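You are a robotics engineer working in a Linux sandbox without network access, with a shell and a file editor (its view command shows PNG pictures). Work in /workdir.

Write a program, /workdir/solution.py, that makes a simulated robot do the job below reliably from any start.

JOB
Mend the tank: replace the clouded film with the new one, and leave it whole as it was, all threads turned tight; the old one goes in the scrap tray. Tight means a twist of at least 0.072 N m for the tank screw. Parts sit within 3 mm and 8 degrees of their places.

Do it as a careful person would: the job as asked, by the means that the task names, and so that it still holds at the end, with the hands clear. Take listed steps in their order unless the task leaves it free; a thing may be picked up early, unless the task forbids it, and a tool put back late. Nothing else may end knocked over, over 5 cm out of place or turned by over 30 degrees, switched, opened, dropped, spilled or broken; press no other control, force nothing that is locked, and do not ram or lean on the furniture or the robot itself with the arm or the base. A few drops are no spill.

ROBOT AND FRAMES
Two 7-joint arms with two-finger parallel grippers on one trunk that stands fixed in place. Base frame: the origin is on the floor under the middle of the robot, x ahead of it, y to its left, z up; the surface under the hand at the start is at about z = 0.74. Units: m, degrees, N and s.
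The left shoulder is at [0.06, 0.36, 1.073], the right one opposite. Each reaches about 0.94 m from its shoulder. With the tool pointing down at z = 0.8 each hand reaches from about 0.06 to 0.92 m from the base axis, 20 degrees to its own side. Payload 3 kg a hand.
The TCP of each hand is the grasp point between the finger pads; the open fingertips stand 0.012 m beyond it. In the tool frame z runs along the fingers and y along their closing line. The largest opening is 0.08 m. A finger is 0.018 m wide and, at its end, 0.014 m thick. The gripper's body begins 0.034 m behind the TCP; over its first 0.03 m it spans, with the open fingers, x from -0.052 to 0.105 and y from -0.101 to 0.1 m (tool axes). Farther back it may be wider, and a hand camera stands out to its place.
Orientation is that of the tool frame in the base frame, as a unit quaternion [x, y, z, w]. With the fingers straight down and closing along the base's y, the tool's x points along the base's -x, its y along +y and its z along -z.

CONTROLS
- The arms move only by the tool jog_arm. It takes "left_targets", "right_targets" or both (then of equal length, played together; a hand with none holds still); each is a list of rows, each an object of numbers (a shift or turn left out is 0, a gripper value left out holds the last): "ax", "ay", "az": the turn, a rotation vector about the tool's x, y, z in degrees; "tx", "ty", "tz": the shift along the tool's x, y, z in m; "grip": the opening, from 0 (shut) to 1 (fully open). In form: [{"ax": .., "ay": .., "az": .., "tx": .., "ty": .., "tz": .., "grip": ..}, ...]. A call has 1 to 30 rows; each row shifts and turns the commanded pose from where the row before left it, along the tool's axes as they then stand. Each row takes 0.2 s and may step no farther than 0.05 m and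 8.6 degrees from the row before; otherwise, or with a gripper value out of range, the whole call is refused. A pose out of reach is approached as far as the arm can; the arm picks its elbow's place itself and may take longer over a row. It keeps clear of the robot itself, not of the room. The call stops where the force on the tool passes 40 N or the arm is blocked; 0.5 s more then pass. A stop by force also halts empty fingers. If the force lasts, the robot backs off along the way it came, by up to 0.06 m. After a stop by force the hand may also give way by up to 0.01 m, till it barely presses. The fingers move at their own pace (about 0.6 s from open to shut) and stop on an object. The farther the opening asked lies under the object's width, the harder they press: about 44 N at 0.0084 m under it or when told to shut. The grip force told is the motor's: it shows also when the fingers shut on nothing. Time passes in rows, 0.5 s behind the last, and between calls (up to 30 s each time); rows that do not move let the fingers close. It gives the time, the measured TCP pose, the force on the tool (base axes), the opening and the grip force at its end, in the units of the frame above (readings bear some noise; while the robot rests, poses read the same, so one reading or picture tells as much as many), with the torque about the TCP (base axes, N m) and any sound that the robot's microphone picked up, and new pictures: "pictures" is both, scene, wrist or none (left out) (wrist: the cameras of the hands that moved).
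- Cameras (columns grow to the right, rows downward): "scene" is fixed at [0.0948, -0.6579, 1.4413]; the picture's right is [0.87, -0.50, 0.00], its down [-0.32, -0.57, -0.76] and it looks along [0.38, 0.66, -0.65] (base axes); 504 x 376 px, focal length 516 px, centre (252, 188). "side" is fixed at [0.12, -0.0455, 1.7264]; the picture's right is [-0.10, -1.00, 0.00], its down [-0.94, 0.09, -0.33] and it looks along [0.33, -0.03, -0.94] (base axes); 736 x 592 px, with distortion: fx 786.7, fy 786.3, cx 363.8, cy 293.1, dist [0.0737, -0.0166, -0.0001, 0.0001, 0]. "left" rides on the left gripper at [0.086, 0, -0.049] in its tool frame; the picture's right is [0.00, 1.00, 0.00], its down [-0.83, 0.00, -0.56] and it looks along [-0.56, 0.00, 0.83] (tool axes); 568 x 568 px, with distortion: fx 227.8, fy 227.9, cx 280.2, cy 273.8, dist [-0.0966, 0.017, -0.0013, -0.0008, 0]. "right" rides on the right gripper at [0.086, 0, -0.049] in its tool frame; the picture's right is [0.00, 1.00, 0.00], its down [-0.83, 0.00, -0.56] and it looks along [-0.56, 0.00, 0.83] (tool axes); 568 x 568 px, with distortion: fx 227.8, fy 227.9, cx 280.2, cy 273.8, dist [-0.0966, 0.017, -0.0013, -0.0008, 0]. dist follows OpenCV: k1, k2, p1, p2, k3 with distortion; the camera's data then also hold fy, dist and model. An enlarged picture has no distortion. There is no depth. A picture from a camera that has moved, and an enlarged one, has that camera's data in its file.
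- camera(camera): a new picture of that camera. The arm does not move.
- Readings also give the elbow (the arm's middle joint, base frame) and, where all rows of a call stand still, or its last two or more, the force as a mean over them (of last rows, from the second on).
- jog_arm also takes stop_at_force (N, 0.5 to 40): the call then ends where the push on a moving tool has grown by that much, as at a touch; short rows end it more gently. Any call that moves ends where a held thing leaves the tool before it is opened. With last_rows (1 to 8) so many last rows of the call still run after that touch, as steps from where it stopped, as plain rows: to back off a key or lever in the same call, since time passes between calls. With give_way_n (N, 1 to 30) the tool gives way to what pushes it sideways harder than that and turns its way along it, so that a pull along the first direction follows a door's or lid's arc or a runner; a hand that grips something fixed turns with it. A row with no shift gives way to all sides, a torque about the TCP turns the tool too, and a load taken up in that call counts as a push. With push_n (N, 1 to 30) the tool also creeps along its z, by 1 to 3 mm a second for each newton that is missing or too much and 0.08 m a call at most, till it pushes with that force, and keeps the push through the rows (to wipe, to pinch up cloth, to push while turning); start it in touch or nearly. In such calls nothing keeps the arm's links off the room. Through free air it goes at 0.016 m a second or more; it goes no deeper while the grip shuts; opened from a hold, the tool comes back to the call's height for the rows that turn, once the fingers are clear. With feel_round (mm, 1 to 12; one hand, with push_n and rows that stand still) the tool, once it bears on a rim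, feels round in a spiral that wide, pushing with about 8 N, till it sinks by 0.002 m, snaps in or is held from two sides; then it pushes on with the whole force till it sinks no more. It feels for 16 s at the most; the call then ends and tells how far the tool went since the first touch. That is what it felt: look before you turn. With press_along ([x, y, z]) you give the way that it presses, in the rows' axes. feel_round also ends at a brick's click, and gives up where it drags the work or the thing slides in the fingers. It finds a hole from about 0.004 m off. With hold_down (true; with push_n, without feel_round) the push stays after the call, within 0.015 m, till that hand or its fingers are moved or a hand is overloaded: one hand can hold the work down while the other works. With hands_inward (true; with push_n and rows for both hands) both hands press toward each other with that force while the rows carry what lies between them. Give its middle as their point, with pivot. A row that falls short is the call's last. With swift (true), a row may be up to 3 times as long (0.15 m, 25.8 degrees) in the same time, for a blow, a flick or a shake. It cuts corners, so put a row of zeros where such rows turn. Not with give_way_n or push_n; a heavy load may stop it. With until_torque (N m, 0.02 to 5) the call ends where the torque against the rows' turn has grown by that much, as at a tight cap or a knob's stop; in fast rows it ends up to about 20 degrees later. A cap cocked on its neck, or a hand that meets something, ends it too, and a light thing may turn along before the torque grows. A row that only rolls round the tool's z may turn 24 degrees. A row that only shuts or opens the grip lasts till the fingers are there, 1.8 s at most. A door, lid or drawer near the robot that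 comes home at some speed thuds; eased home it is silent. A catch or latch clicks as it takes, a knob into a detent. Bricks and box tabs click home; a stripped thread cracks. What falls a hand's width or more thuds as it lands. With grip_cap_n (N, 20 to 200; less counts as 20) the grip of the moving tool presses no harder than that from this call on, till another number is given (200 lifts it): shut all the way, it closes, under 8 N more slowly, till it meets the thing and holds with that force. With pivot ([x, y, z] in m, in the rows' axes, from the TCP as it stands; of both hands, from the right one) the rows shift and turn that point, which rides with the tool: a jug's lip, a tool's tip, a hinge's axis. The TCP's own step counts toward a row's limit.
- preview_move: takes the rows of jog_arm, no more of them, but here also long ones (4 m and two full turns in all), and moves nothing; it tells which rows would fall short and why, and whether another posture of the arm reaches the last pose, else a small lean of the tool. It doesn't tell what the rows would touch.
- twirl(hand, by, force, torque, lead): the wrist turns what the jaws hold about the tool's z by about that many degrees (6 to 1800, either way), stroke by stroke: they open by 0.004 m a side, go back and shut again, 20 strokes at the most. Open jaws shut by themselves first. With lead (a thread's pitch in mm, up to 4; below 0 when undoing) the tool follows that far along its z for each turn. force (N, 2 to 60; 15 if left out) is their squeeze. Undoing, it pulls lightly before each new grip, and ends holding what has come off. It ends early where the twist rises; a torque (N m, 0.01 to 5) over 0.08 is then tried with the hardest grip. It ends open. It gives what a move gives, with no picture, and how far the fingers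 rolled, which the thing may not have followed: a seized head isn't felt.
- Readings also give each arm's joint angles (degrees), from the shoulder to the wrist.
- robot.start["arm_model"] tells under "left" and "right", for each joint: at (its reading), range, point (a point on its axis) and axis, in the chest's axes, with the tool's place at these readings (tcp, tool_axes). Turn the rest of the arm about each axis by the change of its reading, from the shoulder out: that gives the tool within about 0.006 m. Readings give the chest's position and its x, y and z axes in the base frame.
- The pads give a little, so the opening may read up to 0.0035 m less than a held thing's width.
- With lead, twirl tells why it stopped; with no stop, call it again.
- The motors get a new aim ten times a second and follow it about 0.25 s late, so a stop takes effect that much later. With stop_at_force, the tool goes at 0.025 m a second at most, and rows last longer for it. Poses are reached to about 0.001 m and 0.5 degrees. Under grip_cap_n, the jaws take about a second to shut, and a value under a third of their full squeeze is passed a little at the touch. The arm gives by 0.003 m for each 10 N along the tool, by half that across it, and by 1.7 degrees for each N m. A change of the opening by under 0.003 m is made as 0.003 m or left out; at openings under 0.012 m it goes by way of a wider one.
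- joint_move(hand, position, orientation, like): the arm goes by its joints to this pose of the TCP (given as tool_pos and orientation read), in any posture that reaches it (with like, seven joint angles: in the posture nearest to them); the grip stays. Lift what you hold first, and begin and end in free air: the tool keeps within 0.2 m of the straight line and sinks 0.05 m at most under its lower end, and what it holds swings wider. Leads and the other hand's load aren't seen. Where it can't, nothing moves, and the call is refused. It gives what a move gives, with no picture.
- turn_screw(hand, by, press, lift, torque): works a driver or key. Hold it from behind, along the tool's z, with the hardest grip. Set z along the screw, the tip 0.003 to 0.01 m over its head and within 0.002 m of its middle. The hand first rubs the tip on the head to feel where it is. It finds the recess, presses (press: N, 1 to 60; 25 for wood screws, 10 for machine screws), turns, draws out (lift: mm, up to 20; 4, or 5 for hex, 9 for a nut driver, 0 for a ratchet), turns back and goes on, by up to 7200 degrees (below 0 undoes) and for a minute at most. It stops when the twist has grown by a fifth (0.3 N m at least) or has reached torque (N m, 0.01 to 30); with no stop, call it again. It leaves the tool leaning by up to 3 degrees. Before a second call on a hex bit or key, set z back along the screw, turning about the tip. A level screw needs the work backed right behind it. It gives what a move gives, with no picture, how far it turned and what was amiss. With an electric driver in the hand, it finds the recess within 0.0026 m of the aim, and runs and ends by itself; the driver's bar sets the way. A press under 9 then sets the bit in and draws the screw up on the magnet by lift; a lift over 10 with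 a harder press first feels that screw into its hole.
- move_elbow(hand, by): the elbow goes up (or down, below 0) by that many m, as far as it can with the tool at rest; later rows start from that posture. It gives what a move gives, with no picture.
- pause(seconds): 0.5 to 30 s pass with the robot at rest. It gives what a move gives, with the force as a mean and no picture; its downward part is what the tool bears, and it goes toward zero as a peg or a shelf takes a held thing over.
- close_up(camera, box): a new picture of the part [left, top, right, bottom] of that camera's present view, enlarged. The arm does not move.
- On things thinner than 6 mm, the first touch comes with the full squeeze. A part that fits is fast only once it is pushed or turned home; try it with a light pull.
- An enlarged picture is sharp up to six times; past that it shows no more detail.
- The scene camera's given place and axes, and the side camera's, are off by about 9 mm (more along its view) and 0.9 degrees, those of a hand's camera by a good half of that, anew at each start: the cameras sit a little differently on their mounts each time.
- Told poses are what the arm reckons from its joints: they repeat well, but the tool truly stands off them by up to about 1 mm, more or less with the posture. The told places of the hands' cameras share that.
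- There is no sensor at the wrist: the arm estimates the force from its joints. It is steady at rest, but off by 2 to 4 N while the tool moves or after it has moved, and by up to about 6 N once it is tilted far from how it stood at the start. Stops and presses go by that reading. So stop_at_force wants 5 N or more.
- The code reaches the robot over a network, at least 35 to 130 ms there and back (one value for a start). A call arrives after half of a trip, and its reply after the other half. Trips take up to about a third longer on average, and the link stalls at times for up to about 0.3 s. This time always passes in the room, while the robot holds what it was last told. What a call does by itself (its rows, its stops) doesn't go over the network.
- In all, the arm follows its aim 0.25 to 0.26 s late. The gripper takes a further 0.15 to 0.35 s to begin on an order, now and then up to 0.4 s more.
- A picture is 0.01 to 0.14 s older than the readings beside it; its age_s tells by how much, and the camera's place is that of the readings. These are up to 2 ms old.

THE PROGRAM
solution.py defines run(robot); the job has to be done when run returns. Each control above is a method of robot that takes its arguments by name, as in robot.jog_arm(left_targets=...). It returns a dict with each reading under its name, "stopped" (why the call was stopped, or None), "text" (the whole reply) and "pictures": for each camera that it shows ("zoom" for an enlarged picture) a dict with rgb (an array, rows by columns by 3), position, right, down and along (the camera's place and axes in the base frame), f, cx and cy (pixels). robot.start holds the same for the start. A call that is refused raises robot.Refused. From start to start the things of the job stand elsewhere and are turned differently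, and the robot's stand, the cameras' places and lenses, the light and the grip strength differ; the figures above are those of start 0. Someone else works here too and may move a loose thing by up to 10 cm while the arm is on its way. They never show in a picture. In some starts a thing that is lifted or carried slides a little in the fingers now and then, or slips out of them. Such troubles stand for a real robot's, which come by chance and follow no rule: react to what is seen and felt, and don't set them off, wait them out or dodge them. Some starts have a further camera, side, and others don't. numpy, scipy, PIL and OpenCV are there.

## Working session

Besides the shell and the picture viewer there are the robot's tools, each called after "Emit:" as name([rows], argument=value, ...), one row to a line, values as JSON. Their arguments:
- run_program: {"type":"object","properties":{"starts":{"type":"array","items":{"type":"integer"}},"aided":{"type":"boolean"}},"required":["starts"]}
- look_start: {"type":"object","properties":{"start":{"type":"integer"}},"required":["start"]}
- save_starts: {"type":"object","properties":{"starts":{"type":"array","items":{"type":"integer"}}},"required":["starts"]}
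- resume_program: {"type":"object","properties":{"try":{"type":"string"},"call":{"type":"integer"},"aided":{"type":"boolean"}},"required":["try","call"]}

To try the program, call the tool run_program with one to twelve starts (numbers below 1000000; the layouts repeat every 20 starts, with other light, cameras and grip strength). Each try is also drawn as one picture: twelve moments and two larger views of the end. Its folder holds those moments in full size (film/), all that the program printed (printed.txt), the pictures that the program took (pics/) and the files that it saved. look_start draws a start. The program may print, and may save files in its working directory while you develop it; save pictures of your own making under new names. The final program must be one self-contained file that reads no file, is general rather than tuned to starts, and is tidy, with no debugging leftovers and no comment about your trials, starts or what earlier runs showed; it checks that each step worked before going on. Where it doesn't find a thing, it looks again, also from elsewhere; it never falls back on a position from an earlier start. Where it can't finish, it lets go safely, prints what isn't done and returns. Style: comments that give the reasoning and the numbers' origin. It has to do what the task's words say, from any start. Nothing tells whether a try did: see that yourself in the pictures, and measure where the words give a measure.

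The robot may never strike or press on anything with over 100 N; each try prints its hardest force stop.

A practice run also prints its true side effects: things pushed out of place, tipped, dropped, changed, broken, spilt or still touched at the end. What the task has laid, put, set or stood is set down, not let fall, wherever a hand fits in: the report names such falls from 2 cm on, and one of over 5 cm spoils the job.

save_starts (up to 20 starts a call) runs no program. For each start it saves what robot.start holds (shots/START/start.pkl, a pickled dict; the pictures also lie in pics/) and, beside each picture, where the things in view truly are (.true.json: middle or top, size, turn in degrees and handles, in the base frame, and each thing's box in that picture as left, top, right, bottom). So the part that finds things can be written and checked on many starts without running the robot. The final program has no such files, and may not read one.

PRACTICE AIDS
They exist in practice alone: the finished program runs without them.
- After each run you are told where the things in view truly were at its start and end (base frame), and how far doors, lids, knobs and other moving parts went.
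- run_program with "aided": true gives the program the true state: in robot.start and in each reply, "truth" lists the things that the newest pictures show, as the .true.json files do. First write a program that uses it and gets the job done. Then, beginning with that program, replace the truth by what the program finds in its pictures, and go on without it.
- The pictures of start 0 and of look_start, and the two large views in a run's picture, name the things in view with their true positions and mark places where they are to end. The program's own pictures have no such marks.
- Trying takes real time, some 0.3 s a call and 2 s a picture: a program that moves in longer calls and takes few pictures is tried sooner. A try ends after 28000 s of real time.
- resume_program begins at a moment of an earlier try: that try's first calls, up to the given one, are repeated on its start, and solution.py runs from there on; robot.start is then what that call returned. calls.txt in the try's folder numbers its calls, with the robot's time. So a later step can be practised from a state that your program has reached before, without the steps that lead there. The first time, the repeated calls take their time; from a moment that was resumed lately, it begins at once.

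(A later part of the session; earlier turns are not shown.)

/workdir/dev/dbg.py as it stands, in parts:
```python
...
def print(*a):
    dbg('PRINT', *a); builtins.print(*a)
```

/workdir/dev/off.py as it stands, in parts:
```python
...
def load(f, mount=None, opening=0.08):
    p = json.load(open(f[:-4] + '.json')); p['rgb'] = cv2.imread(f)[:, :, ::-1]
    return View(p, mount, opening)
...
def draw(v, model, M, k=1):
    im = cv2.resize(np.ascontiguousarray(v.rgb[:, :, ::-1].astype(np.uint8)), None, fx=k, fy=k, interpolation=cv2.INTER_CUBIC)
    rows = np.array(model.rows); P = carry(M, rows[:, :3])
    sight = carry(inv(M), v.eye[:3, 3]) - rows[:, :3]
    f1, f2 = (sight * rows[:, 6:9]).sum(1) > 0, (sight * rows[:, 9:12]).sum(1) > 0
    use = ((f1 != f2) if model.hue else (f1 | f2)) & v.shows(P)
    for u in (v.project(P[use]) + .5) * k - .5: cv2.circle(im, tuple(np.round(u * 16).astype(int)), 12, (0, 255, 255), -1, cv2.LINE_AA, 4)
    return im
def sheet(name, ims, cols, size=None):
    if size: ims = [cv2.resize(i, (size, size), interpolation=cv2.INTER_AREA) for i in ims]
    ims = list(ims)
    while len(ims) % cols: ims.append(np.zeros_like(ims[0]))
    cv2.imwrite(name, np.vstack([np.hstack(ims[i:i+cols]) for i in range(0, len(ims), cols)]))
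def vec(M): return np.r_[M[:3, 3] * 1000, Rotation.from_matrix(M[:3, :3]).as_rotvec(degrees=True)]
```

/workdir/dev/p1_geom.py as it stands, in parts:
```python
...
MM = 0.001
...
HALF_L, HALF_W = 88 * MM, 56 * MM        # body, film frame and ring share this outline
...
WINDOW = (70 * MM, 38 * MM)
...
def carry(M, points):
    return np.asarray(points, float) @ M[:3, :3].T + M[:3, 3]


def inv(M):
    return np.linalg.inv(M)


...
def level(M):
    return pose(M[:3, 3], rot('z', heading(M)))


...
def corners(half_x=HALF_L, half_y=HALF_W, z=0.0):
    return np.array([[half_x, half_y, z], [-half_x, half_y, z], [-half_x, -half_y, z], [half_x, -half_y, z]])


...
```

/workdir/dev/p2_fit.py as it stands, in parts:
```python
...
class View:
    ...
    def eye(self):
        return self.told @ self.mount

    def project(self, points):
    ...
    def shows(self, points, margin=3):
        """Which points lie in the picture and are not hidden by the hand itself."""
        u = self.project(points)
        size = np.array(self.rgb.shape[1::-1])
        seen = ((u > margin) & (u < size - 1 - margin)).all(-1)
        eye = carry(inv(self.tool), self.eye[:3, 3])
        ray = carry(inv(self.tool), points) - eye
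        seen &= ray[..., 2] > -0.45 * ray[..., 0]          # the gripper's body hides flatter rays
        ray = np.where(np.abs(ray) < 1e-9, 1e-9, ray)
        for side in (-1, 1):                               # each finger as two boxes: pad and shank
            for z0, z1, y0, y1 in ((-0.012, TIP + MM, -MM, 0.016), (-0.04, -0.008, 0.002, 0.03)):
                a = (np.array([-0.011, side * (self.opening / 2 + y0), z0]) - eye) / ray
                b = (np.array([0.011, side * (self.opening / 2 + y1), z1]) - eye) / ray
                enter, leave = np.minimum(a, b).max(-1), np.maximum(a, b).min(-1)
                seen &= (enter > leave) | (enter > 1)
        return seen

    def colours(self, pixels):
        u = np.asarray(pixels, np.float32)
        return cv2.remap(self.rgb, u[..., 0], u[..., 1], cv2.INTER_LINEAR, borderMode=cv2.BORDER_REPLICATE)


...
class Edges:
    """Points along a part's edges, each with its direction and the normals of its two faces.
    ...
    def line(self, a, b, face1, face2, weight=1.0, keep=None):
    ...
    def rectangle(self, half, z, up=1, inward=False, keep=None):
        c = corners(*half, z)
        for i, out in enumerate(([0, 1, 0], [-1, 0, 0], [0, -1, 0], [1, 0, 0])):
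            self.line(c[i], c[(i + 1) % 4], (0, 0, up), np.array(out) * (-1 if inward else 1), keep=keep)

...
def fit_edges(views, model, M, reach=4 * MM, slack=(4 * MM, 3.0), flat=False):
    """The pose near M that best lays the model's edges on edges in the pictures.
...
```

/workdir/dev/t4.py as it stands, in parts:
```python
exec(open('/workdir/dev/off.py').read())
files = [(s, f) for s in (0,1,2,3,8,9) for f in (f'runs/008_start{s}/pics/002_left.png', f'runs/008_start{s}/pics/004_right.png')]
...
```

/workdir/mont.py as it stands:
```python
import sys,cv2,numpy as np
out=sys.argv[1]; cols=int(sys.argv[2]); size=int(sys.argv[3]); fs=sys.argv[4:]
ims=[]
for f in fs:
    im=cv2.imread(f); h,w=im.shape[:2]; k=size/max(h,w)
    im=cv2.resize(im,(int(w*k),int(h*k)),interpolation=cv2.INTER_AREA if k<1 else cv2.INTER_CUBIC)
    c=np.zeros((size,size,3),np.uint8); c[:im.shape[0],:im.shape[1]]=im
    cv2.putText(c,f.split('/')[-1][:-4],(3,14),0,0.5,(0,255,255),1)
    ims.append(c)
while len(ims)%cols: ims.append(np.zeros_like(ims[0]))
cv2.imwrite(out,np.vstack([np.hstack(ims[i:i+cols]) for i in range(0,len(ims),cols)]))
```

Emit:
run_program(starts=[0,9,4,7], aided=true)

```text
start 0: the program ran to its end; ended at 387 s after 126 calls; force stops 0; side effects: none; picture: runs/011_start0/film.png
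truly, at the start (base frame, m): film middle [0.438, 0.14, 0.765], turned 82.0 degrees; blue clamp ring middle [0.53, -0.075, 0.782], turned -90.0 degrees; tank screw middle [0.483, -0.025, 0.78], turned -90.0 degrees; tank screw middle [0.483, -0.125, 0.78], turned -90.0 degrees; tank screw middle [0.577, -0.025, 0.78], turned -90.0 degrees; tank screw middle [0.577, -0.125, 0.78], turned -90.0 degrees; clouded film middle [0.53, -0.075, 0.783], turned -90.0 degrees; scrap tray top [0.5, -0.305, 0.753], turned 90.0 degrees; scrap tray middle [0.5, -0.305, 0.76], turned -90.0 degrees; stubby screwdriver middle [0.335, -0.242, 0.797], turned 95.0 degrees; teal work t-shirt middle [0.799, 0.315, 0.781], its own corners (two of the hem, then the upper outer ends) [[0.843, 0.451, 0.742], [0.817, 0.315, 0.741], [0.722, 0.401, 0.743], [0.878, 0.385, 0.741]], the middle of its top edge [0.79, 0.176, 0.749], 13% lying open; resin tank body middle [0.53, -0.075, 0.769], turned -90.0 degrees; resin tank leaflet middle [0.747, -0.097, 0.873], turned -92.0 degrees; resin tank parts board middle [0.46, -0.075, 0.759], turned -90.0 degrees; folded teal t-shirt middle [0.477, 0.441, 0.769], turned -89.0 degrees; folded teal t-shirt middle [0.494, 0.446, 0.749], turned -91.0 degrees
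truly, at the end (base frame, m): film middle [0.439, 0.139, 0.765], turned 82.0 degrees; blue clamp ring middle [0.531, -0.076, 0.782], turned -90.0 degrees; tank screw middle [0.484, -0.026, 0.784], turned 118.0 degrees; tank screw middle [0.484, -0.126, 0.784], turned 113.0 degrees; tank screw middle [0.578, -0.026, 0.784], turned 111.0 degrees; tank screw middle [0.578, -0.126, 0.784], turned 109.0 degrees; clouded film middle [0.531, -0.076, 0.783], turned -90.0 degrees; scrap tray top [0.5, -0.305, 0.753], turned 90.0 degrees; resin tank body middle [0.531, -0.076, 0.769], turned -90.0 degrees; resin tank parts board middle [0.46, -0.076, 0.759], turned -90.0 degrees; resin tank leaflet middle [0.747, -0.097, 0.873], turned -92.0 degrees; stubby screwdriver middle [0.335, -0.242, 0.797], turned 95.0 degrees; scrap tray middle [0.5, -0.305, 0.76], turned -90.0 degrees

start 9: the program ran to its end; ended at 379 s after 126 calls; force stops 0; side effects: none; picture: runs/011_start9/film.png
truly, at the start (base frame, m): film middle [0.507, 0.319, 0.766], turned 76.0 degrees; blue clamp ring middle [0.63, 0.125, 0.782], turned -90.0 degrees; tank screw middle [0.583, 0.175, 0.78], turned -90.0 degrees; tank screw middle [0.583, 0.075, 0.78], turned -90.0 degrees; tank screw middle [0.677, 0.175, 0.78], turned -90.0 degrees; tank screw middle [0.677, 0.075, 0.78], turned -90.0 degrees; clouded film middle [0.63, 0.125, 0.783], turned -90.0 degrees; scrap tray top [0.6, -0.105, 0.753], turned 90.0 degrees; stubby screwdriver middle [0.435, -0.042, 0.797], turned 95.0 degrees; scrap tray middle [0.6, -0.105, 0.76], turned -90.0 degrees; resin tank parts board middle [0.56, 0.125, 0.759], turned -90.0 degrees; resin tank body middle [0.63, 0.125, 0.769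], turned -90.0 degrees; folded teal t-shirt middle [0.576, 0.641, 0.769], turned -89.0 degrees; folded teal t-shirt middle [0.593, 0.646, 0.749], turned -91.0 degrees; resin tank leaflet middle [0.857, 0.104, 0.873], turned -95.0 degrees
truly, at the end (base frame, m): film middle [0.508, 0.318, 0.766], turned 76.0 degrees; blue clamp ring middle [0.631, 0.124, 0.782], turned -90.0 degrees; tank screw middle [0.583, 0.173, 0.784], turned 114.0 degrees; tank screw middle [0.584, 0.074, 0.784], turned 103.0 degrees; tank screw middle [0.677, 0.174, 0.784], turned 110.0 degrees; tank screw middle [0.678, 0.074, 0.784], turned 105.0 degrees; clouded film middle [0.631, 0.124, 0.783], turned -90.0 degrees; scrap tray top [0.6, -0.106, 0.753], turned 90.0 degrees; resin tank body middle [0.631, 0.124, 0.769], turned -90.0 degrees; resin tank parts board middle [0.56, 0.124, 0.759], turned -90.0 degrees; stubby screwdriver middle [0.435, -0.043, 0.797], turned 95.0 degrees; resin tank leaflet middle [0.857, 0.104, 0.873], turned -95.0 degrees; scrap tray middle [0.6, -0.106, 0.76], turned -90.0 degrees

start 4: the program ran to its end; ended at 385 s after 127 calls; force stops 0; side effects: none; picture: runs/011_start4/film.png
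truly, at the start (base frame, m): film middle [0.479, 0.207, 0.766], turned -123.0 degrees; blue clamp ring middle [0.58, -0.025, 0.782], turned -90.0 degrees; tank screw middle [0.533, 0.025, 0.78], turned -90.0 degrees; tank screw middle [0.533, -0.075, 0.78], turned -90.0 degrees; tank screw middle [0.627, 0.025, 0.78], turned -90.0 degrees; tank screw middle [0.627, -0.075, 0.78], turned -90.0 degrees; clouded film middle [0.58, -0.025, 0.783], turned -90.0 degrees; scrap tray top [0.55, -0.255, 0.753], turned 90.0 degrees; scrap tray middle [0.55, -0.255, 0.76], turned -90.0 degrees; stubby screwdriver middle [0.385, -0.192, 0.797], turned 95.0 degrees; folded teal t-shirt middle [0.527, 0.491, 0.769], turned -89.0 degrees; resin tank body middle [0.58, -0.025, 0.769], turned -90.0 degrees; folded teal t-shirt middle [0.544, 0.496, 0.749], turned -91.0 degrees; resin tank leaflet middle [0.801, -0.045, 0.873], turned -92.0 degrees; resin tank parts board middle [0.51, -0.025, 0.759], turned -90.0 degrees
truly, at the end (base frame, m): film middle [0.479, 0.207, 0.766], turned -123.0 degrees; blue clamp ring middle [0.579, -0.024, 0.782], turned -90.0 degrees; tank screw middle [0.532, 0.026, 0.784], turned 75.0 degrees; tank screw middle [0.533, -0.075, 0.784], turned 80.0 degrees; tank screw middle [0.626, 0.026, 0.784], turned -116.0 degrees; tank screw middle [0.626, -0.074, 0.784], turned 79.0 degrees; clouded film middle [0.579, -0.024, 0.783], turned -90.0 degrees; scrap tray top [0.55, -0.255, 0.753], turned 90.0 degrees; resin tank body middle [0.579, -0.024, 0.769], turned -90.0 degrees; resin tank parts board middle [0.51, -0.025, 0.759], turned -90.0 degrees; stubby screwdriver middle [0.384, -0.192, 0.797], turned 95.0 degrees; resin tank leaflet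 middle [0.801, -0.045, 0.873], turned -92.0 degrees; scrap tray middle [0.55, -0.255, 0.76], turned -90.0 degrees

start 7: the program ran to its end; ended at 384 s after 125 calls; force stops 0; side effects: none; picture: runs/011_start7/film.png
truly, at the start (base frame, m): film middle [0.456, 0.324, 0.764], turned -179.0 degrees; blue clamp ring middle [0.53, 0.125, 0.782], turned -90.0 degrees; tank screw middle [0.483, 0.175, 0.78], turned -90.0 degrees; tank screw middle [0.483, 0.075, 0.78], turned -90.0 degrees; tank screw middle [0.577, 0.175, 0.78], turned -90.0 degrees; tank screw middle [0.577, 0.075, 0.78], turned -90.0 degrees; clouded film middle [0.53, 0.125, 0.783], turned -90.0 degrees; scrap tray top [0.5, -0.105, 0.753], turned 90.0 degrees; scrap tray middle [0.5, -0.105, 0.76], turned -90.0 degrees; resin tank leaflet middle [0.755, 0.143, 0.873], turned -92.0 degrees; resin tank body middle [0.53, 0.125, 0.769], turned -90.0 degrees; stubby screwdriver middle [0.335, -0.042, 0.797], turned 95.0 degrees; resin tank parts board middle [0.46, 0.125, 0.759], turned -90.0 degrees; folded teal t-shirt middle [0.476, 0.641, 0.769], turned -89.0 degrees; folded teal t-shirt middle [0.493, 0.646, 0.749], turned -91.0 degrees; teal work t-shirt middle [0.799, 0.516, 0.781], its own corners (two of the hem, then the upper outer ends) [[0.843, 0.651, 0.742], [0.817, 0.515, 0.741], [0.722, 0.601, 0.743], [0.877, 0.585, 0.741]], the middle of its top edge [0.79, 0.376, 0.749], 13% lying open
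truly, at the end (base frame, m): film middle [0.457, 0.322, 0.764], turned -179.0 degrees; blue clamp ring middle [0.53, 0.122, 0.782], turned -90.0 degrees; tank screw middle [0.483, 0.172, 0.784], turned 105.0 degrees; tank screw middle [0.484, 0.073, 0.784], turned 108.0 degrees; tank screw middle [0.577, 0.173, 0.784], turned 111.0 degrees; tank screw middle [0.577, 0.073, 0.784], turned 113.0 degrees; clouded film middle [0.53, 0.123, 0.783], turned -90.0 degrees; scrap tray top [0.5, -0.107, 0.753], turned 90.0 degrees; resin tank body middle [0.53, 0.123, 0.769], turned -90.0 degrees; resin tank parts board middle [0.46, 0.123, 0.759], turned -90.0 degrees; resin tank leaflet middle [0.755, 0.143, 0.873], turned -92.0 degrees; stubby screwdriver middle [0.335, -0.043, 0.797], turned 95.0 degrees; scrap tray middle [0.5, -0.107, 0.76], turned -90.0 degrees
```

```bash
cd /workdir; grep -v truth runs/011_start7/log.txt | cut -c1-230 | sed -n '1,75p'; for s in 0 9 4 7; do grep -E "CAL|HEAD|RISE|PRINT" runs/011_start$s/log.txt; grep -o "open [0-9.]*/4[0-9]\|open [0-9.]*/[35][0-9]" runs/011_start$s/log.txt | sort | uniq -c | sort -rn | head -3; done
```

```text
[1 4]    r 14  at [ 379.6 -420.3 1049.4] yaw -0 err [-0.4  -0.3  -0.6   0.11 -0.11  0.  ] F [-0.4 -0.2 -0.5] M [0.13 0.04 0.06] open 80.1/0 J7 -0.9 
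[2 5]    l 6  at [ 419.6  299.4 1059.7] yaw 0 err [-0.4  -0.6  -0.3   0.11 -0.11  0.11] F [-0.4 -0.2  1. ] M [ 0.07 -0.25  0.02] open 80.1/0 J7 7.4 
[5 11]    l 8  at [ 380.2  530.1 1049.5] yaw -0 err [ 0.2   0.1  -0.5  -0.11  0.   -0.11] F [-0.4 -0.3  1. ] M [ 0.03 -0.36  0.06] open 80.1/0 J7 -19.3 
[6 15]    r 15  at [516.  130.4 925.6] yaw -20 err [-1.    0.4  -0.4   0.02  0.11  0.3 ] F [ 0.2 -1.4 -0.1] M [ 0.19 -0.26  0.06] open 80.1/0 J7 72.4 
[8 16]     fit ring share 0.90 pose [518.81 122.99 793.9 ] head 90.67 tilt 0.58 moved [-7.01 -1.81  7.9   0.56  0.15  0.67]
[9 19]    r 10  at [517.2 130.2 924.9] yaw 60 err [ 0.2   0.2  -1.1   0.06 -0.1   0.1 ] F [ 0.1 -1.  -1.1] M [-0.02 -0.05  0.1 ] open 80.1/0 J7 -2.1 
[11 20]     fit ring share 0.99 pose [528.43 115.11 794.  ] head 90.47 tilt 1.07 moved [-14.89 -11.43   8.    -0.52   0.93   0.48]
[12 23]    r 9  at [517.2 130.5 926.1] yaw 130 err [ 0.2   0.5   0.1   0.11 -0.3   0.2 ] F [-0.2 -0.8 -0.3] M [ 0.26 -0.04  0.15] open 80.1/0 J7 -67.0 
[14 24]     fit ring share 0.96 pose [537.7  121.23 794.14] head 90.51 tilt 1.01 moved [ -8.77 -20.7    8.14  -1.01   0.03   0.51]
[15 27]    r 8  at [517.  173.7 918.8] yaw 90 err [-0.    0.44 -0.35  0.1  -0.06 -0.4 ] F [ 0.3 -1.7 -0.1] M [ 0.09 -0.22  0.12] open 80.1/0 J7 -25.7 
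[17 28]     fit ring share 0.88 pose [533.48 118.95 795.99] head 90.70 tilt 0.62 moved [-11.05 -16.48   9.99  -0.42   0.46   0.7 ]
[18 32]    r 15  at [516.4  81.8 917.1] yaw -0 err [-0.6  -0.32 -0.46 -0.08  0.27 -0.19] F [1.4 0.6 0.8] M [0.06 0.32 0.1 ] open 80.1/0 J7 30.5 
[20 33]     fit ring share 0.91 pose [520.39 118.11 791.75] head 90.77 tilt 0.70 moved [-11.89  -3.39   5.75   0.09   0.7    0.76]
[21 35]    r 4  at [480.3 130.1 920.6] yaw 0 err [-0.47  0.1  -0.63 -0.   -0.17 -0.  ] F [ 1.  -0.1 -0.2] M [ 0.   -0.02  0.06] open 80.1/0 J7 68.5 
[23 36]     fit ring share 0.97 pose [518.88 120.23 791.23] head 90.33 tilt 0.88 moved [-9.77 -1.88  5.23  0.41  0.78  0.33]
[23 36] CAL right 6 mount [ 3.83  1.13  9.94 -0.62  0.07  1.01] ring [528.6  124.61 787.04  -0.11  -0.18  89.75] spread 0.20
[24 40]    r 13  at [ 379.5 -275.3 1050. ] yaw 0 err [-0.5   0.09  0.    0.11  0.23  0.  ] F [ 0.6 -1.8 -0.6] M [0.33 0.06 0.12] open 80.1/0 J7 21.6 
[25 43]    l 12  at [528.3 125.7 927.2] yaw 20 err [-0.3   1.09  0.16 -0.09 -0.13 -0.19] F [-0.8  0.1  0.9] M [-0.19 -0.31 -0.02] open 80.1/0 J7 48.9 
[27 44]     fit ring share 0.85 pose [519.23 125.85 787.63] head 90.18 tilt 0.81 moved [ 1.2   9.37  0.61  0.97 -0.18  0.43]
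[28 48]    l 10  at [528.6 124.4 927.1] yaw -60 err [ 0.   -0.21  0.06  0.06  0.1   0.25] F [-0.9 -0.5  1.2] M [-0.02 -0.31 -0.04] open 80.1/0 J7 -29.6 
[30 50]     fit ring share 0.99 pose [527.14 135.79 788.18] head 90.14 tilt 0.54 moved [11.17  1.5   1.13 -0.09 -0.41  0.38]
[31 52]    l 9  at [528.5 123.9 927. ] yaw -130 err [-0.1  -0.71 -0.04 -0.04  0.36 -0.1 ] F [-1.5  0.1  1.9] M [-0.11 -0.42  0.01] open 80.1/0 J7 -99.0 
[33 53]     fit ring share 0.96 pose [538.14 130.58 788.29] head 90.09 tilt 0.06 moved [ 6.01 -9.52  1.21  0.13  0.05  0.33]
[34 56]    l 8  at [529.   81.2 920.2] yaw -90 err [ 0.4  -0.15  0.01 -0.1  -0.17  0.05] F [-1.5 -0.6  1.7] M [-0.2  -0.22 -0.06] open 80.1/0 J7 -38.8 
[36 57]     fit ring share 0.81 pose [532.89 134.05 791.03] head 90.01 tilt 0.39 moved [ 9.46 -4.26  3.96 -0.16 -0.14  0.25]
[37 61]    l 15  at [528.9 173.4 919.1] yaw 0 err [ 0.3   0.9   0.5  -0.17  0.15  0.21] F [-1.2  0.9  0.7] M [ 0.01 -0.43  0.05] open 80.1/0 J7 -8.3 
[39 62]     fit ring share 0.94 pose [518.74 130.18 786.88] head 90.25 tilt 0.69 moved [ 5.52  9.88 -0.13  0.46 -0.59  0.49]
[40 64]    l 4  at [491.8 124.7 923. ] yaw -0 err [-0.56  0.09  0.73  0.11 -0.4   0.01] F [-1.1 -0.3  1.1] M [-0.06 -0.15  0.  ] open 80.1/0 J7 48.2 
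[42 65]     fit ring share 0.97 pose [518.71 129.24 785.49] head 90.17 tilt 0.27 moved [ 4.59  9.91 -1.52  0.34 -0.18  0.41]
[42 65] CAL left 6 mount [-1.85  6.03  7.94 -0.09 -0.58  0.23] ring [529.04 125.58 785.08   0.21   0.02  89.63] spread 0.31
[43 69]    l 14  at [482.2 175.3 822.1] yaw -80 err [-0.17 -0.58 -0.21  0.16  0.01 -0.02] F [-0.7  0.3  1.4] M [-0.05 -0.43  0.04] open 80.1/0 J7 -45.0 
[45 70]     fit ring share 0.93 pose [529.12 124.12 784.25] head 89.69 tilt 0.77 moved [-1.46 -0.09 -0.83 -0.88 -0.11  0.06]
[46 71]    l 1  at [481.8 174.4 804.7] yaw -80 err [-0.6   0.03 -0.15  0.16  0.01 -0.02] F [0.9 0.8 1. ] M [-0.13  0.05  0.12] open 80.1/0 J7 -42.6 
[47 74]    l 5  at [482.6 173.9 802.2] yaw -80 err [ 0.2  -0.47  4.85  0.1  -0.24 -0.02] F [-2.8 -0.3 14.5] M [-0.05 -0.14  0.08] open 0.0/32 J7 -42.2 
[48 75]    l 2  at [481.9 174.9 804.1] yaw -80 err [-0.5   0.53 -0.75 -0.26  0.22 -0.02] F [-1.6 -0.2  0.3] M [ 0.04 -0.39  0.03] open 15.0/0 J7 -43.4 
[48 75] HEAD 0 z 0.8022 vs vision 2.35
[49 81]    l 20  at [482.  174.9 799.9] yaw 20 err [-0.4   0.53  0.5   0.09  0.13  0.04] F [-1.1  0.1  1.9] M [-0.03 -0.2   0.16] open 7.7/44 J7 43.4 
[50 87]    l 24  at [482.1 175.  800.1] yaw 20 err [-0.3   0.63  0.7  -0.04  0.23  0.28] F [-1.6 -0.6  3.6] M [-0.04 -0.25  0.07] open 7.0/44 J7 42.6 
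[51 94]    l 24  at [482.2 174.9 799.6] yaw 20 err [-0.2   0.53  0.2  -0.25  0.07  0.15] F [0.4 1.5 1.5] M [-0.11 -0.26  0.08] open 7.7/44 J7 41.8 
[52 100]    l 24  at [482.1 175.1 799.5] yaw 20 err [-0.3   0.73  0.1  -0.13  0.09  0.15] F [-1.4 -0.5  1.7] M [-0.07 -0.28  0.06] open 7.7/44 J7 41.4 
[53 107]    l 24  at [481.9 174.8 799.1] yaw 20 err [-0.5   0.43 -0.3   0.04 -0.23  0.28] F [-0.4  1.8  2.1] M [-0.1  -0.33  0.  ] open 7.7/44 J7 40.1 
[54 113]    l 24  at [482.  174.9 799.7] yaw 20 err [-0.4   0.53  0.3   0.    0.    0.28] F [-0.8  0.1  4.5] M [-0.12 -0.24  0.14] open 7.7/44 J7 39.0 
[55 120]    l 24  at [481.8 174.6 799.5] yaw 20 err [-0.6   0.23  0.1  -0.25  0.07  0.15] F [-0.2 -0.2  0.5] M [ 0.09 -0.3   0.05] open 7.7/44 J7 36.5 
[56 126]    l 24  at [482.  174.7 799.2] yaw 20 err [-0.4   0.33 -0.2  -0.25  0.07  0.04] F [0.3 0.3 0. ] M [-0.15 -0.17  0.15] open 7.7/44 J7 34.5 
[57 133]    l 24  at [482.  174.2 799.5] yaw 20 err [-0.4  -0.17  0.1   0.02 -0.11  0.39] F [-1.6 -0.2  2.9] M [-0.08 -0.27  0.  ] open 7.7/44 J7 34.1 
[58 140]    l 24  at [481.9 174.7 799.3] yaw 20 err [-0.5   0.33 -0.1  -0.25  0.07  0.28] F [-0.8 -0.6  1.8] M [ 0.   -0.25  0.15] open 7.7/44 J7 32.3 
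[59 142]    l 7  at [482.2 174.2 810.2] yaw -80 err [-0.2  -0.17 -0.2  -0.16 -0.01 -0.18] F [-0.3  0.   1.6] M [-0.05 -0.19  0.02] open 14.7/0 J7 -54.4 
[60 143]    l 1  at [482.2 173.8 808.3] yaw -80 err [-0.2  -0.57  0.05 -0.01  0.16  0.14] F [-0.1 -0.1  0.8] M [-0.12 -0.09  0.15] open 14.7/0 J7 -54.1 
[61 145]    l 5  at [482.5 173.5 805.2] yaw -80 err [ 0.1  -0.87  4.45 -0.07 -0.09  0.14] F [-3.1 -0.3 12.3] M [-0.11 -0.26  0.18] open 0.0/35 J7 -55.3 
[62 146]    l 2  at [481.7 174.2 807.9] yaw -80 err [-0.7  -0.17 -0.35 -0.07 -0.09  0.14] F [ 0.3 -1.1  0.5] M [ 0.12 -0.2   0.06] open 15.0/0 J7 -55.3 
[62 146] RISE 0 3.00
[63 148]    l 6  at [575.8  74.2 820.7] yaw -80 err [-0.04  0.34 -0.95 -0.16 -0.01  0.14] F [-0.4  0.5  1.6] M [-0.16 -0.06 -0.09] open 15.0/0 J7 -49.2 
[65 149]     fit ring share 0.91 pose [530.23 124.21 784.95] head 89.62 tilt 1.61 moved [ 0.1  -1.12  0.69  2.33  0.01 -0.07]
[66 150]    l 1  at [576.3  73.7 804.7] yaw -80 err [-0.57 -0.2   0.25 -0.   -0.    0.14] F [-0.9 -2.   1.4] M [ 0.12 -0.34  0.14] open 15.0/0 J7 -49.0 
[67 152]    l 5  at [576.1  74.1 802. ] yaw -80 err [-0.77  0.2   5.05 -0.   -0.    0.14] F [-5.1  3.3 10.2] M [-0.06 -0.26  0.12] open 0.0/35 J7 -49.0 
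[68 153]    l 2  at [576.5  73.9 803.9] yaw -80 err [-0.37  0.   -0.55  0.    0.    0.14] F [-1.2  0.1  1.2] M [-0.04 -0.21  0.02] open 15.0/0 J7 -49.0 
[68 153] HEAD 1 z 0.802 vs vision 2.55
[69 159]    l 20  at [576.7  74.8 799.6] yaw 20 err [-0.17  0.9   0.4  -0.25  0.07  0.28] F [0.6 2.7 0.8] M [-0.12 -0.13  0.09] open 7.7/44 J7 36.2 
[70 165]    l 24  at [576.6  74.7 799.8] yaw 21 err [-0.27  0.8   0.6  -0.13  0.09  0.62] F [1.2 2.  2.1] M [ 0.04 -0.23  0.04] open 7.3/44 J7 36.3 
[71 172]    l 24  at [576.8  74.8 799.3] yaw 20 err [-0.07  0.9   0.1   0.    0.    0.15] F [-0.3  1.3  1.2] M [ 0.02 -0.33  0.03] open 7.7/45 J7 35.7 
[72 178]    l 24  at [576.4  74.6 799.4] yaw 21 err [-0.47  0.7   0.2  -0.15  0.21  0.62] F [-4.5  1.2  0.6] M [-0.13 -0.25  0.12] open 7.7/44 J7 35.8 
[73 184]    l 24  at [576.7  74.7 799.8] yaw 20 err [-0.17  0.8   0.6  -0.13  0.09  0.39] F [2.8 2.4 0.8] M [-0.09 -0.03  0.07] open 7.7/44 J7 35.2 
[74 191]    l 24  at [576.5  74.7 799.8] yaw 21 err [-0.37  0.8   0.6  -0.21 -0.15  0.85] F [-0.6  2.7  1.4] M [-0.21 -0.42  0.09] open 7.7/44 J7 34.2 
[75 197]    l 24  at [576.5  74.7 799.8] yaw 21 err [-0.37  0.8   0.6  -0.17  0.32  0.73] F [-1.6  2.9  4.6] M [-0.07 -0.14  0.1 ] open 7.7/44 J7 33.6 
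[76 204]    l 24  at [576.4  74.1 798.8] yaw 20 err [-0.47  0.2  -0.4   0.05  0.36  0.15] F [-0.4  1.5  0.8] M [-0.15 -0.17  0.12] open 7.7/44 J7 32.7 
[77 211]    l 24  at [576.5  74.  799.2] yaw 21 err [-0.37  0.1   0.   -0.04  0.23  0.51] F [-1.6  1.3  0.7] M [-0.2  -0.31  0.11] open 7.7/44 J7 32.8 
[78 217]    l 24  at [576.7  74.2 799.5] yaw 20 err [-0.17  0.3   0.3   0.07  0.25  0.39] F [-3.1  1.1 -0.4] M [-0.16 -0.33  0.1 ] open 8.0/44 J7 32.4 
[79 220]    l 7  at [576.4  73.8 810. ] yaw -80 err [-0.47 -0.1  -0.2   0.31  0.19 -0.02] F [-0.1 -0.8  1.9] M [-0.03 -0.17 -0.09] open 15.0/0 J7 -54.6 
[80 220]    l 1  at [576.4  74.  808.1] yaw -79 err [-0.47  0.1   0.25  0.15  0.18  0.55] F [-0.5  0.6  1.8] M [-0.17 -0.25  0.02] open 15.0/0 J7 -54.3 
[81 222]    l 5  at [576.9  73.8 804.9] yaw -80 err [ 0.03 -0.1   4.55  0.16  0.01 -0.02] F [-5.5  2.6 11.2] M [-0.09 -0.3   0.16] open 0.0/34 J7 -54.7 
[82 223]    l 2  at [576.6  74.  807.3] yaw -80 err [-0.27  0.1  -0.55  0.16  0.01 -0.02] F [-1.5 -0.3 -0.1] M [-0.08 -0.22  0.06] open 15.0/0 J7 -54.7 
[82 223] RISE 1 2.90
[83 225]    l 5  at [576.8 173.7 821. ] yaw -80 err [-0.74 -0.19  0.16  0.07  0.09 -0.02] F [-1.9  0.7  2. ] M [-0.15 -0.52  0.08] open 15.0/0 J7 -63.9 
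[85 226]     fit ring share 0.92 pose [529.47 124.07 784.8 ] head 89.39 tilt 1.28 moved [-0.14  0.75 -0.17 -0.37 -0.15 -0.22]
[86 228]    l 1  at [576.3 173.1 804.5] yaw -80 err [-0.68 -0.47 -0.62  0.16  0.01 -0.02] F [-1.3  0.1  2.9] M [-0.07 -0.25  0.14] open 15.0/0 J7 -65.2 
[24 37] CAL right 6 mount [-2.76 -3.86  3.75 -0.14 -0.38  0.04] ring [530.46 -75.51 787.15  -0.13   0.17  89.97] spread 0.32
[43 66] CAL left 6 mount [ -1.5   -5.9  -11.24  -0.64   0.13  -0.4 ] ring [530.09 -75.31 785.47  -0.13   0.15  90.45] spread 0.29
[49 77] HEAD 0 z 0.8021 vs vision 1.63
[63 146] RISE 0 3.30
[69 154] HEAD 1 z 0.802 vs vision 0.96
[83 224] RISE 1 3.30
[89 232] HEAD 2 z 0.8021 vs vision 0.53
[103 302] RISE 2 3.30
[109 311] HEAD 3 z 0.8022 vs vision 1.54
[123 384] RISE 3 3.00
     25 open 7.7/44
      7 open 7.5/44
      7 open 0.0/34
[24 36] CAL right 6 mount [-1.05  0.72 -4.07 -0.73 -0.11  0.14] ring [631.12 124.55 786.66  -0.19  -0.02  89.6 ] spread 0.20
[43 64] CAL left 6 mount [-1.32  1.69 -4.54 -0.28 -0.08  0.01] ring [629.54 124.13 785.29  -0.07  -0.08  90.  ] spread 0.33
[49 73] HEAD 0 z 0.8018 vs vision 1.35
[63 143] RISE 0 3.10
[69 151] HEAD 1 z 0.8018 vs vision 1.20
[83 221] RISE 1 3.10
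[89 228] HEAD 2 z 0.8017 vs vision 0.57
[103 297] RISE 2 3.30
[109 304] HEAD 3 z 0.8019 vs vision 1.35
[123 376] RISE 3 3.20
     16 open 7.7/40
     11 open 7.8/40
      7 open 0.0/31
[25 37] CAL right 6 mount [-4.62  1.25 -3.25 -0.25  0.29  0.27] ring [578.18 -25.31 787.64  -0.11   0.07  89.79] spread 0.23
[44 65] CAL left 6 mount [-2.4   0.91 -5.48 -0.21  0.57  0.27] ring [578.98 -25.02 786.49  -0.11  -0.06  90.13] spread 0.32
[50 75] HEAD 0 z 0.8022 vs vision 1.13
[64 145] RISE 0 3.10
[70 153] HEAD 1 z 0.8021 vs vision -0.30
[84 225] RISE 1 3.10
[90 233] HEAD 2 z 0.802 vs vision -0.49
[104 304] RISE 2 3.20
[110 312] HEAD 3 z 0.8022 vs vision 1.06
[124 382] RISE 3 3.10
[23 36] CAL right 6 mount [ 3.83  1.13  9.94 -0.62  0.07  1.01] ring [528.6  124.61 787.04  -0.11  -0.18  89.75] spread 0.20
[42 65] CAL left 6 mount [-1.85  6.03  7.94 -0.09 -0.58  0.23] ring [529.04 125.58 785.08   0.21   0.02  89.63] spread 0.31
[48 75] HEAD 0 z 0.8022 vs vision 2.35
[62 146] RISE 0 3.00
[68 153] HEAD 1 z 0.802 vs vision 2.55
[82 223] RISE 1 2.90
[88 231] HEAD 2 z 0.8021 vs vision 1.98
[102 302] RISE 2 2.90
[108 309] HEAD 3 z 0.802 vs vision 4.11
[122 382] RISE 3 3.00
     29 open 7.7/44
      5 open 0.0/34
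      4 open 7.3/44
```

```bash
cd /workdir; ls runs/011_start7/; python mont.py v/a.png 2 800 runs/011_start7/fit_{045,065,085,105}_ring.jpg; grep "fit ring" runs/011_start7/log.txt | tail -5
```

```text
calls.txt
film
film.png
fit_008_ring.jpg
fit_011_ring.jpg
fit_014_ring.jpg
fit_017_ring.jpg
fit_020_ring.jpg
fit_023_ring.jpg
fit_027_ring.jpg
fit_030_ring.jpg
fit_033_ring.jpg
fit_036_ring.jpg
fit_039_ring.jpg
fit_042_ring.jpg
fit_045_ring.jpg
fit_065_ring.jpg
fit_085_ring.jpg
fit_105_ring.jpg
fit_125_ring.jpg
fits.pkl
log.txt
pics
printed.txt
solution.py
state.pkl
[45 70]     fit ring share 0.93 pose [529.12 124.12 784.25] head 89.69 tilt 0.77 moved [-1.46 -0.09 -0.83 -0.88 -0.11  0.06]
[65 149]     fit ring share 0.91 pose [530.23 124.21 784.95] head 89.62 tilt 1.61 moved [ 0.1  -1.12  0.69  2.33  0.01 -0.07]
[85 226]     fit ring share 0.92 pose [529.47 124.07 784.8 ] head 89.39 tilt 1.28 moved [-0.14  0.75 -0.17 -0.37 -0.15 -0.22]
[105 305]     fit ring share 0.86 pose [530.57 122.47 783.13] head 89.47 tilt 1.67 moved [-1.6  -1.16 -1.63 -2.89  0.51  0.08]
[125 384]     fit ring share 0.88 pose [529.49 121.64 783.86] head 90.18 tilt 0.99 moved [-0.84  1.06  0.75  0.79 -0.6   0.7 ]
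```

View /workdir/v/a.png

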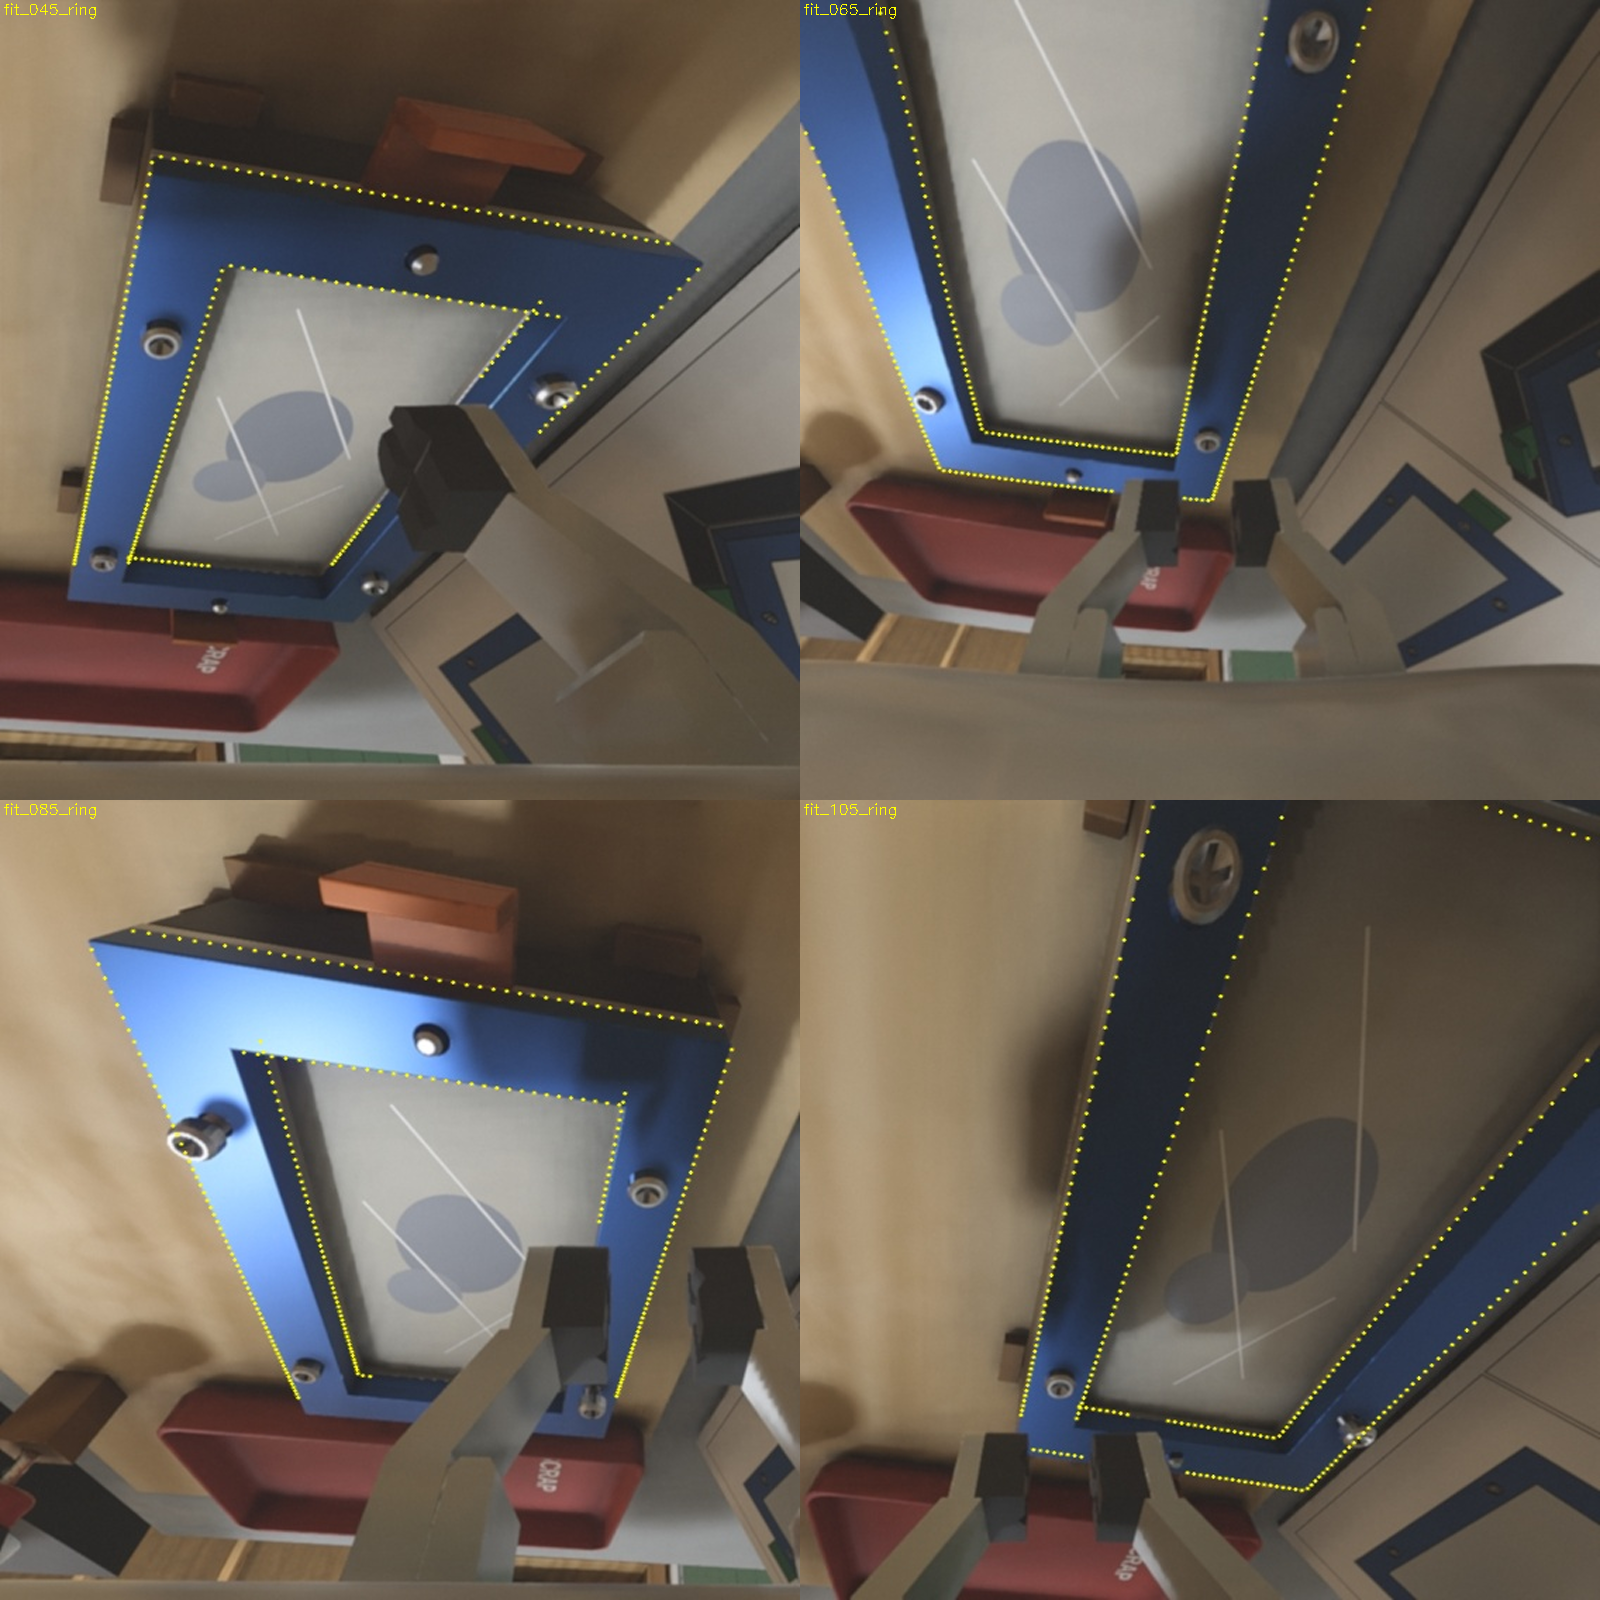

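```bash
cd /workdir; sed -i 's/ray\[..., 2\] > -0.45 \* ray/ray[..., 2] > -0.35 * ray/' dev/p2_fit.py
cat >> dev/off.py <<'E'

import pickle
def fits(run):
    out = []
    for d in pickle.load(open(f'{run}/fits.pkl', 'rb')):
        f = glob.glob(f"{run}/pics/{d['call']:03d}_*.png")
        if f: d['view'] = load(f[0], d['mount'], d['opening']); out.append(d)
    return out
E
cat > dev/t6.py <<'E'
exec(open('/workdir/dev/off.py').read())
TOP = Edges('top'); TOP.rectangle((HALF_L, HALF_W), 0); TOP.rectangle(WINDOW, 0, inward=True)
strips = []; ims = []
for s in (0, 9, 4, 7):
    run = f'runs/011_start{s}'
    for d in fits(run)[12:]:
        v = d['view']; M0 = level(d['found']); M0[2, 3] = 0.786
        M, q = fit_edges([v], TOP, M0, 3 * MM, (2 * MM, 1))
        print(s, d['call'], '%.2f' % q, vec(M0)[:3], vec(inv(M0) @ M))
        if s == 7: ims.append(draw(v, TOP, M))
        for half, sg in (((HALF_L, HALF_W), 1), (WINDOW, -1)):
            c = corners(*half)
            for i, out in enumerate(([0, 1, 0], [-1, 0, 0], [0, -1, 0], [1, 0, 0])):
                a, b = c[i], c[(i + 1) % 4]; P = a + np.linspace(0.1, 0.9, 60)[:, None] * (b - a)
                sight = carry(inv(M), v.eye[:3, 3]) - P
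                ok = v.shows(carry(M, P)) & ((sight @ (np.array(out) * sg)) / np.linalg.norm(sight, axis=1) > 0.4) & (np.linalg.norm(sight, axis=1) < 0.17)
                if ok.sum() < 15: continue
                Z = np.arange(3, -15, -0.05) * MM
                G = P[ok][None] + Z[:, None, None] * [0, 0, 1]
                prof = np.median(v.colours(v.project(carry(M, G))), 1)
                strips.append((sg, np.repeat(prof[:, None], 30, 1)))
im = np.hstack([x for sg in (1, -1) for x in [s for g, s in strips if g == sg] + [np.full((360, 30, 3), 255.)]])
im = (255 * (im / 255) ** 0.6).astype(np.uint8)[:, :, ::-1].copy()
for z in range(0, -15, -1): cv2.line(im, (0, int((3 - z) * 20)), (im.shape[1] if z in (0, -8, -11) else 10, int((3 - z) * 20)), (0, 255, 255))
cv2.imwrite('v/a.png', im); sheet('v/b.png', ims[:4], 2, 750)
E
python dev/t6.py
```

```text
Traceback (most recent call last):
  File "/workdir/dev/t6.py", line 25, in <module>
    cv2.imwrite('v/a.png', im); sheet('v/b.png', ims[:4], 2, 750)
                                ~~~~~^^^^^^^^^^^^^^^^^^^^^^^^^^^^
  File "<string>", line 26, in sheet
ValueError: need at least one array to concatenate
```

View /workdir/v/a.png

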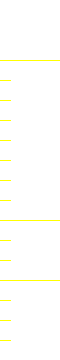

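```bash
cd /workdir; ls runs/011_start7/pics | grep png | tr '\n' ' '; sed -n 1,12p runs/011_start7/calls.txt
```

```text
000_left.png 000_right.png 000_scene.png 000_side.png 005_left.png 010_zoom.png 014_zoom.png 018_zoom.png 021_zoom.png 025_zoom.png 028_zoom.png 034_zoom.png 038_zoom.png 041_zoom.png 045_zoom.png 049_zoom.png 052_zoom.png 056_zoom.png 087_left.png 114_zoom.png 139_zoom.png 163_zoom.png 1 3.5 s jog_arm
2 5.3 s jog_arm
3 6.3 s pause
4 6.4 s camera
5 11.1 s jog_arm
6 14.7 s jog_arm
7 15.8 s pause
8 15.9 s close_up
9 19.0 s jog_arm
10 20.1 s pause
11 20.2 s close_up
12 23.0 s jog_arm
```

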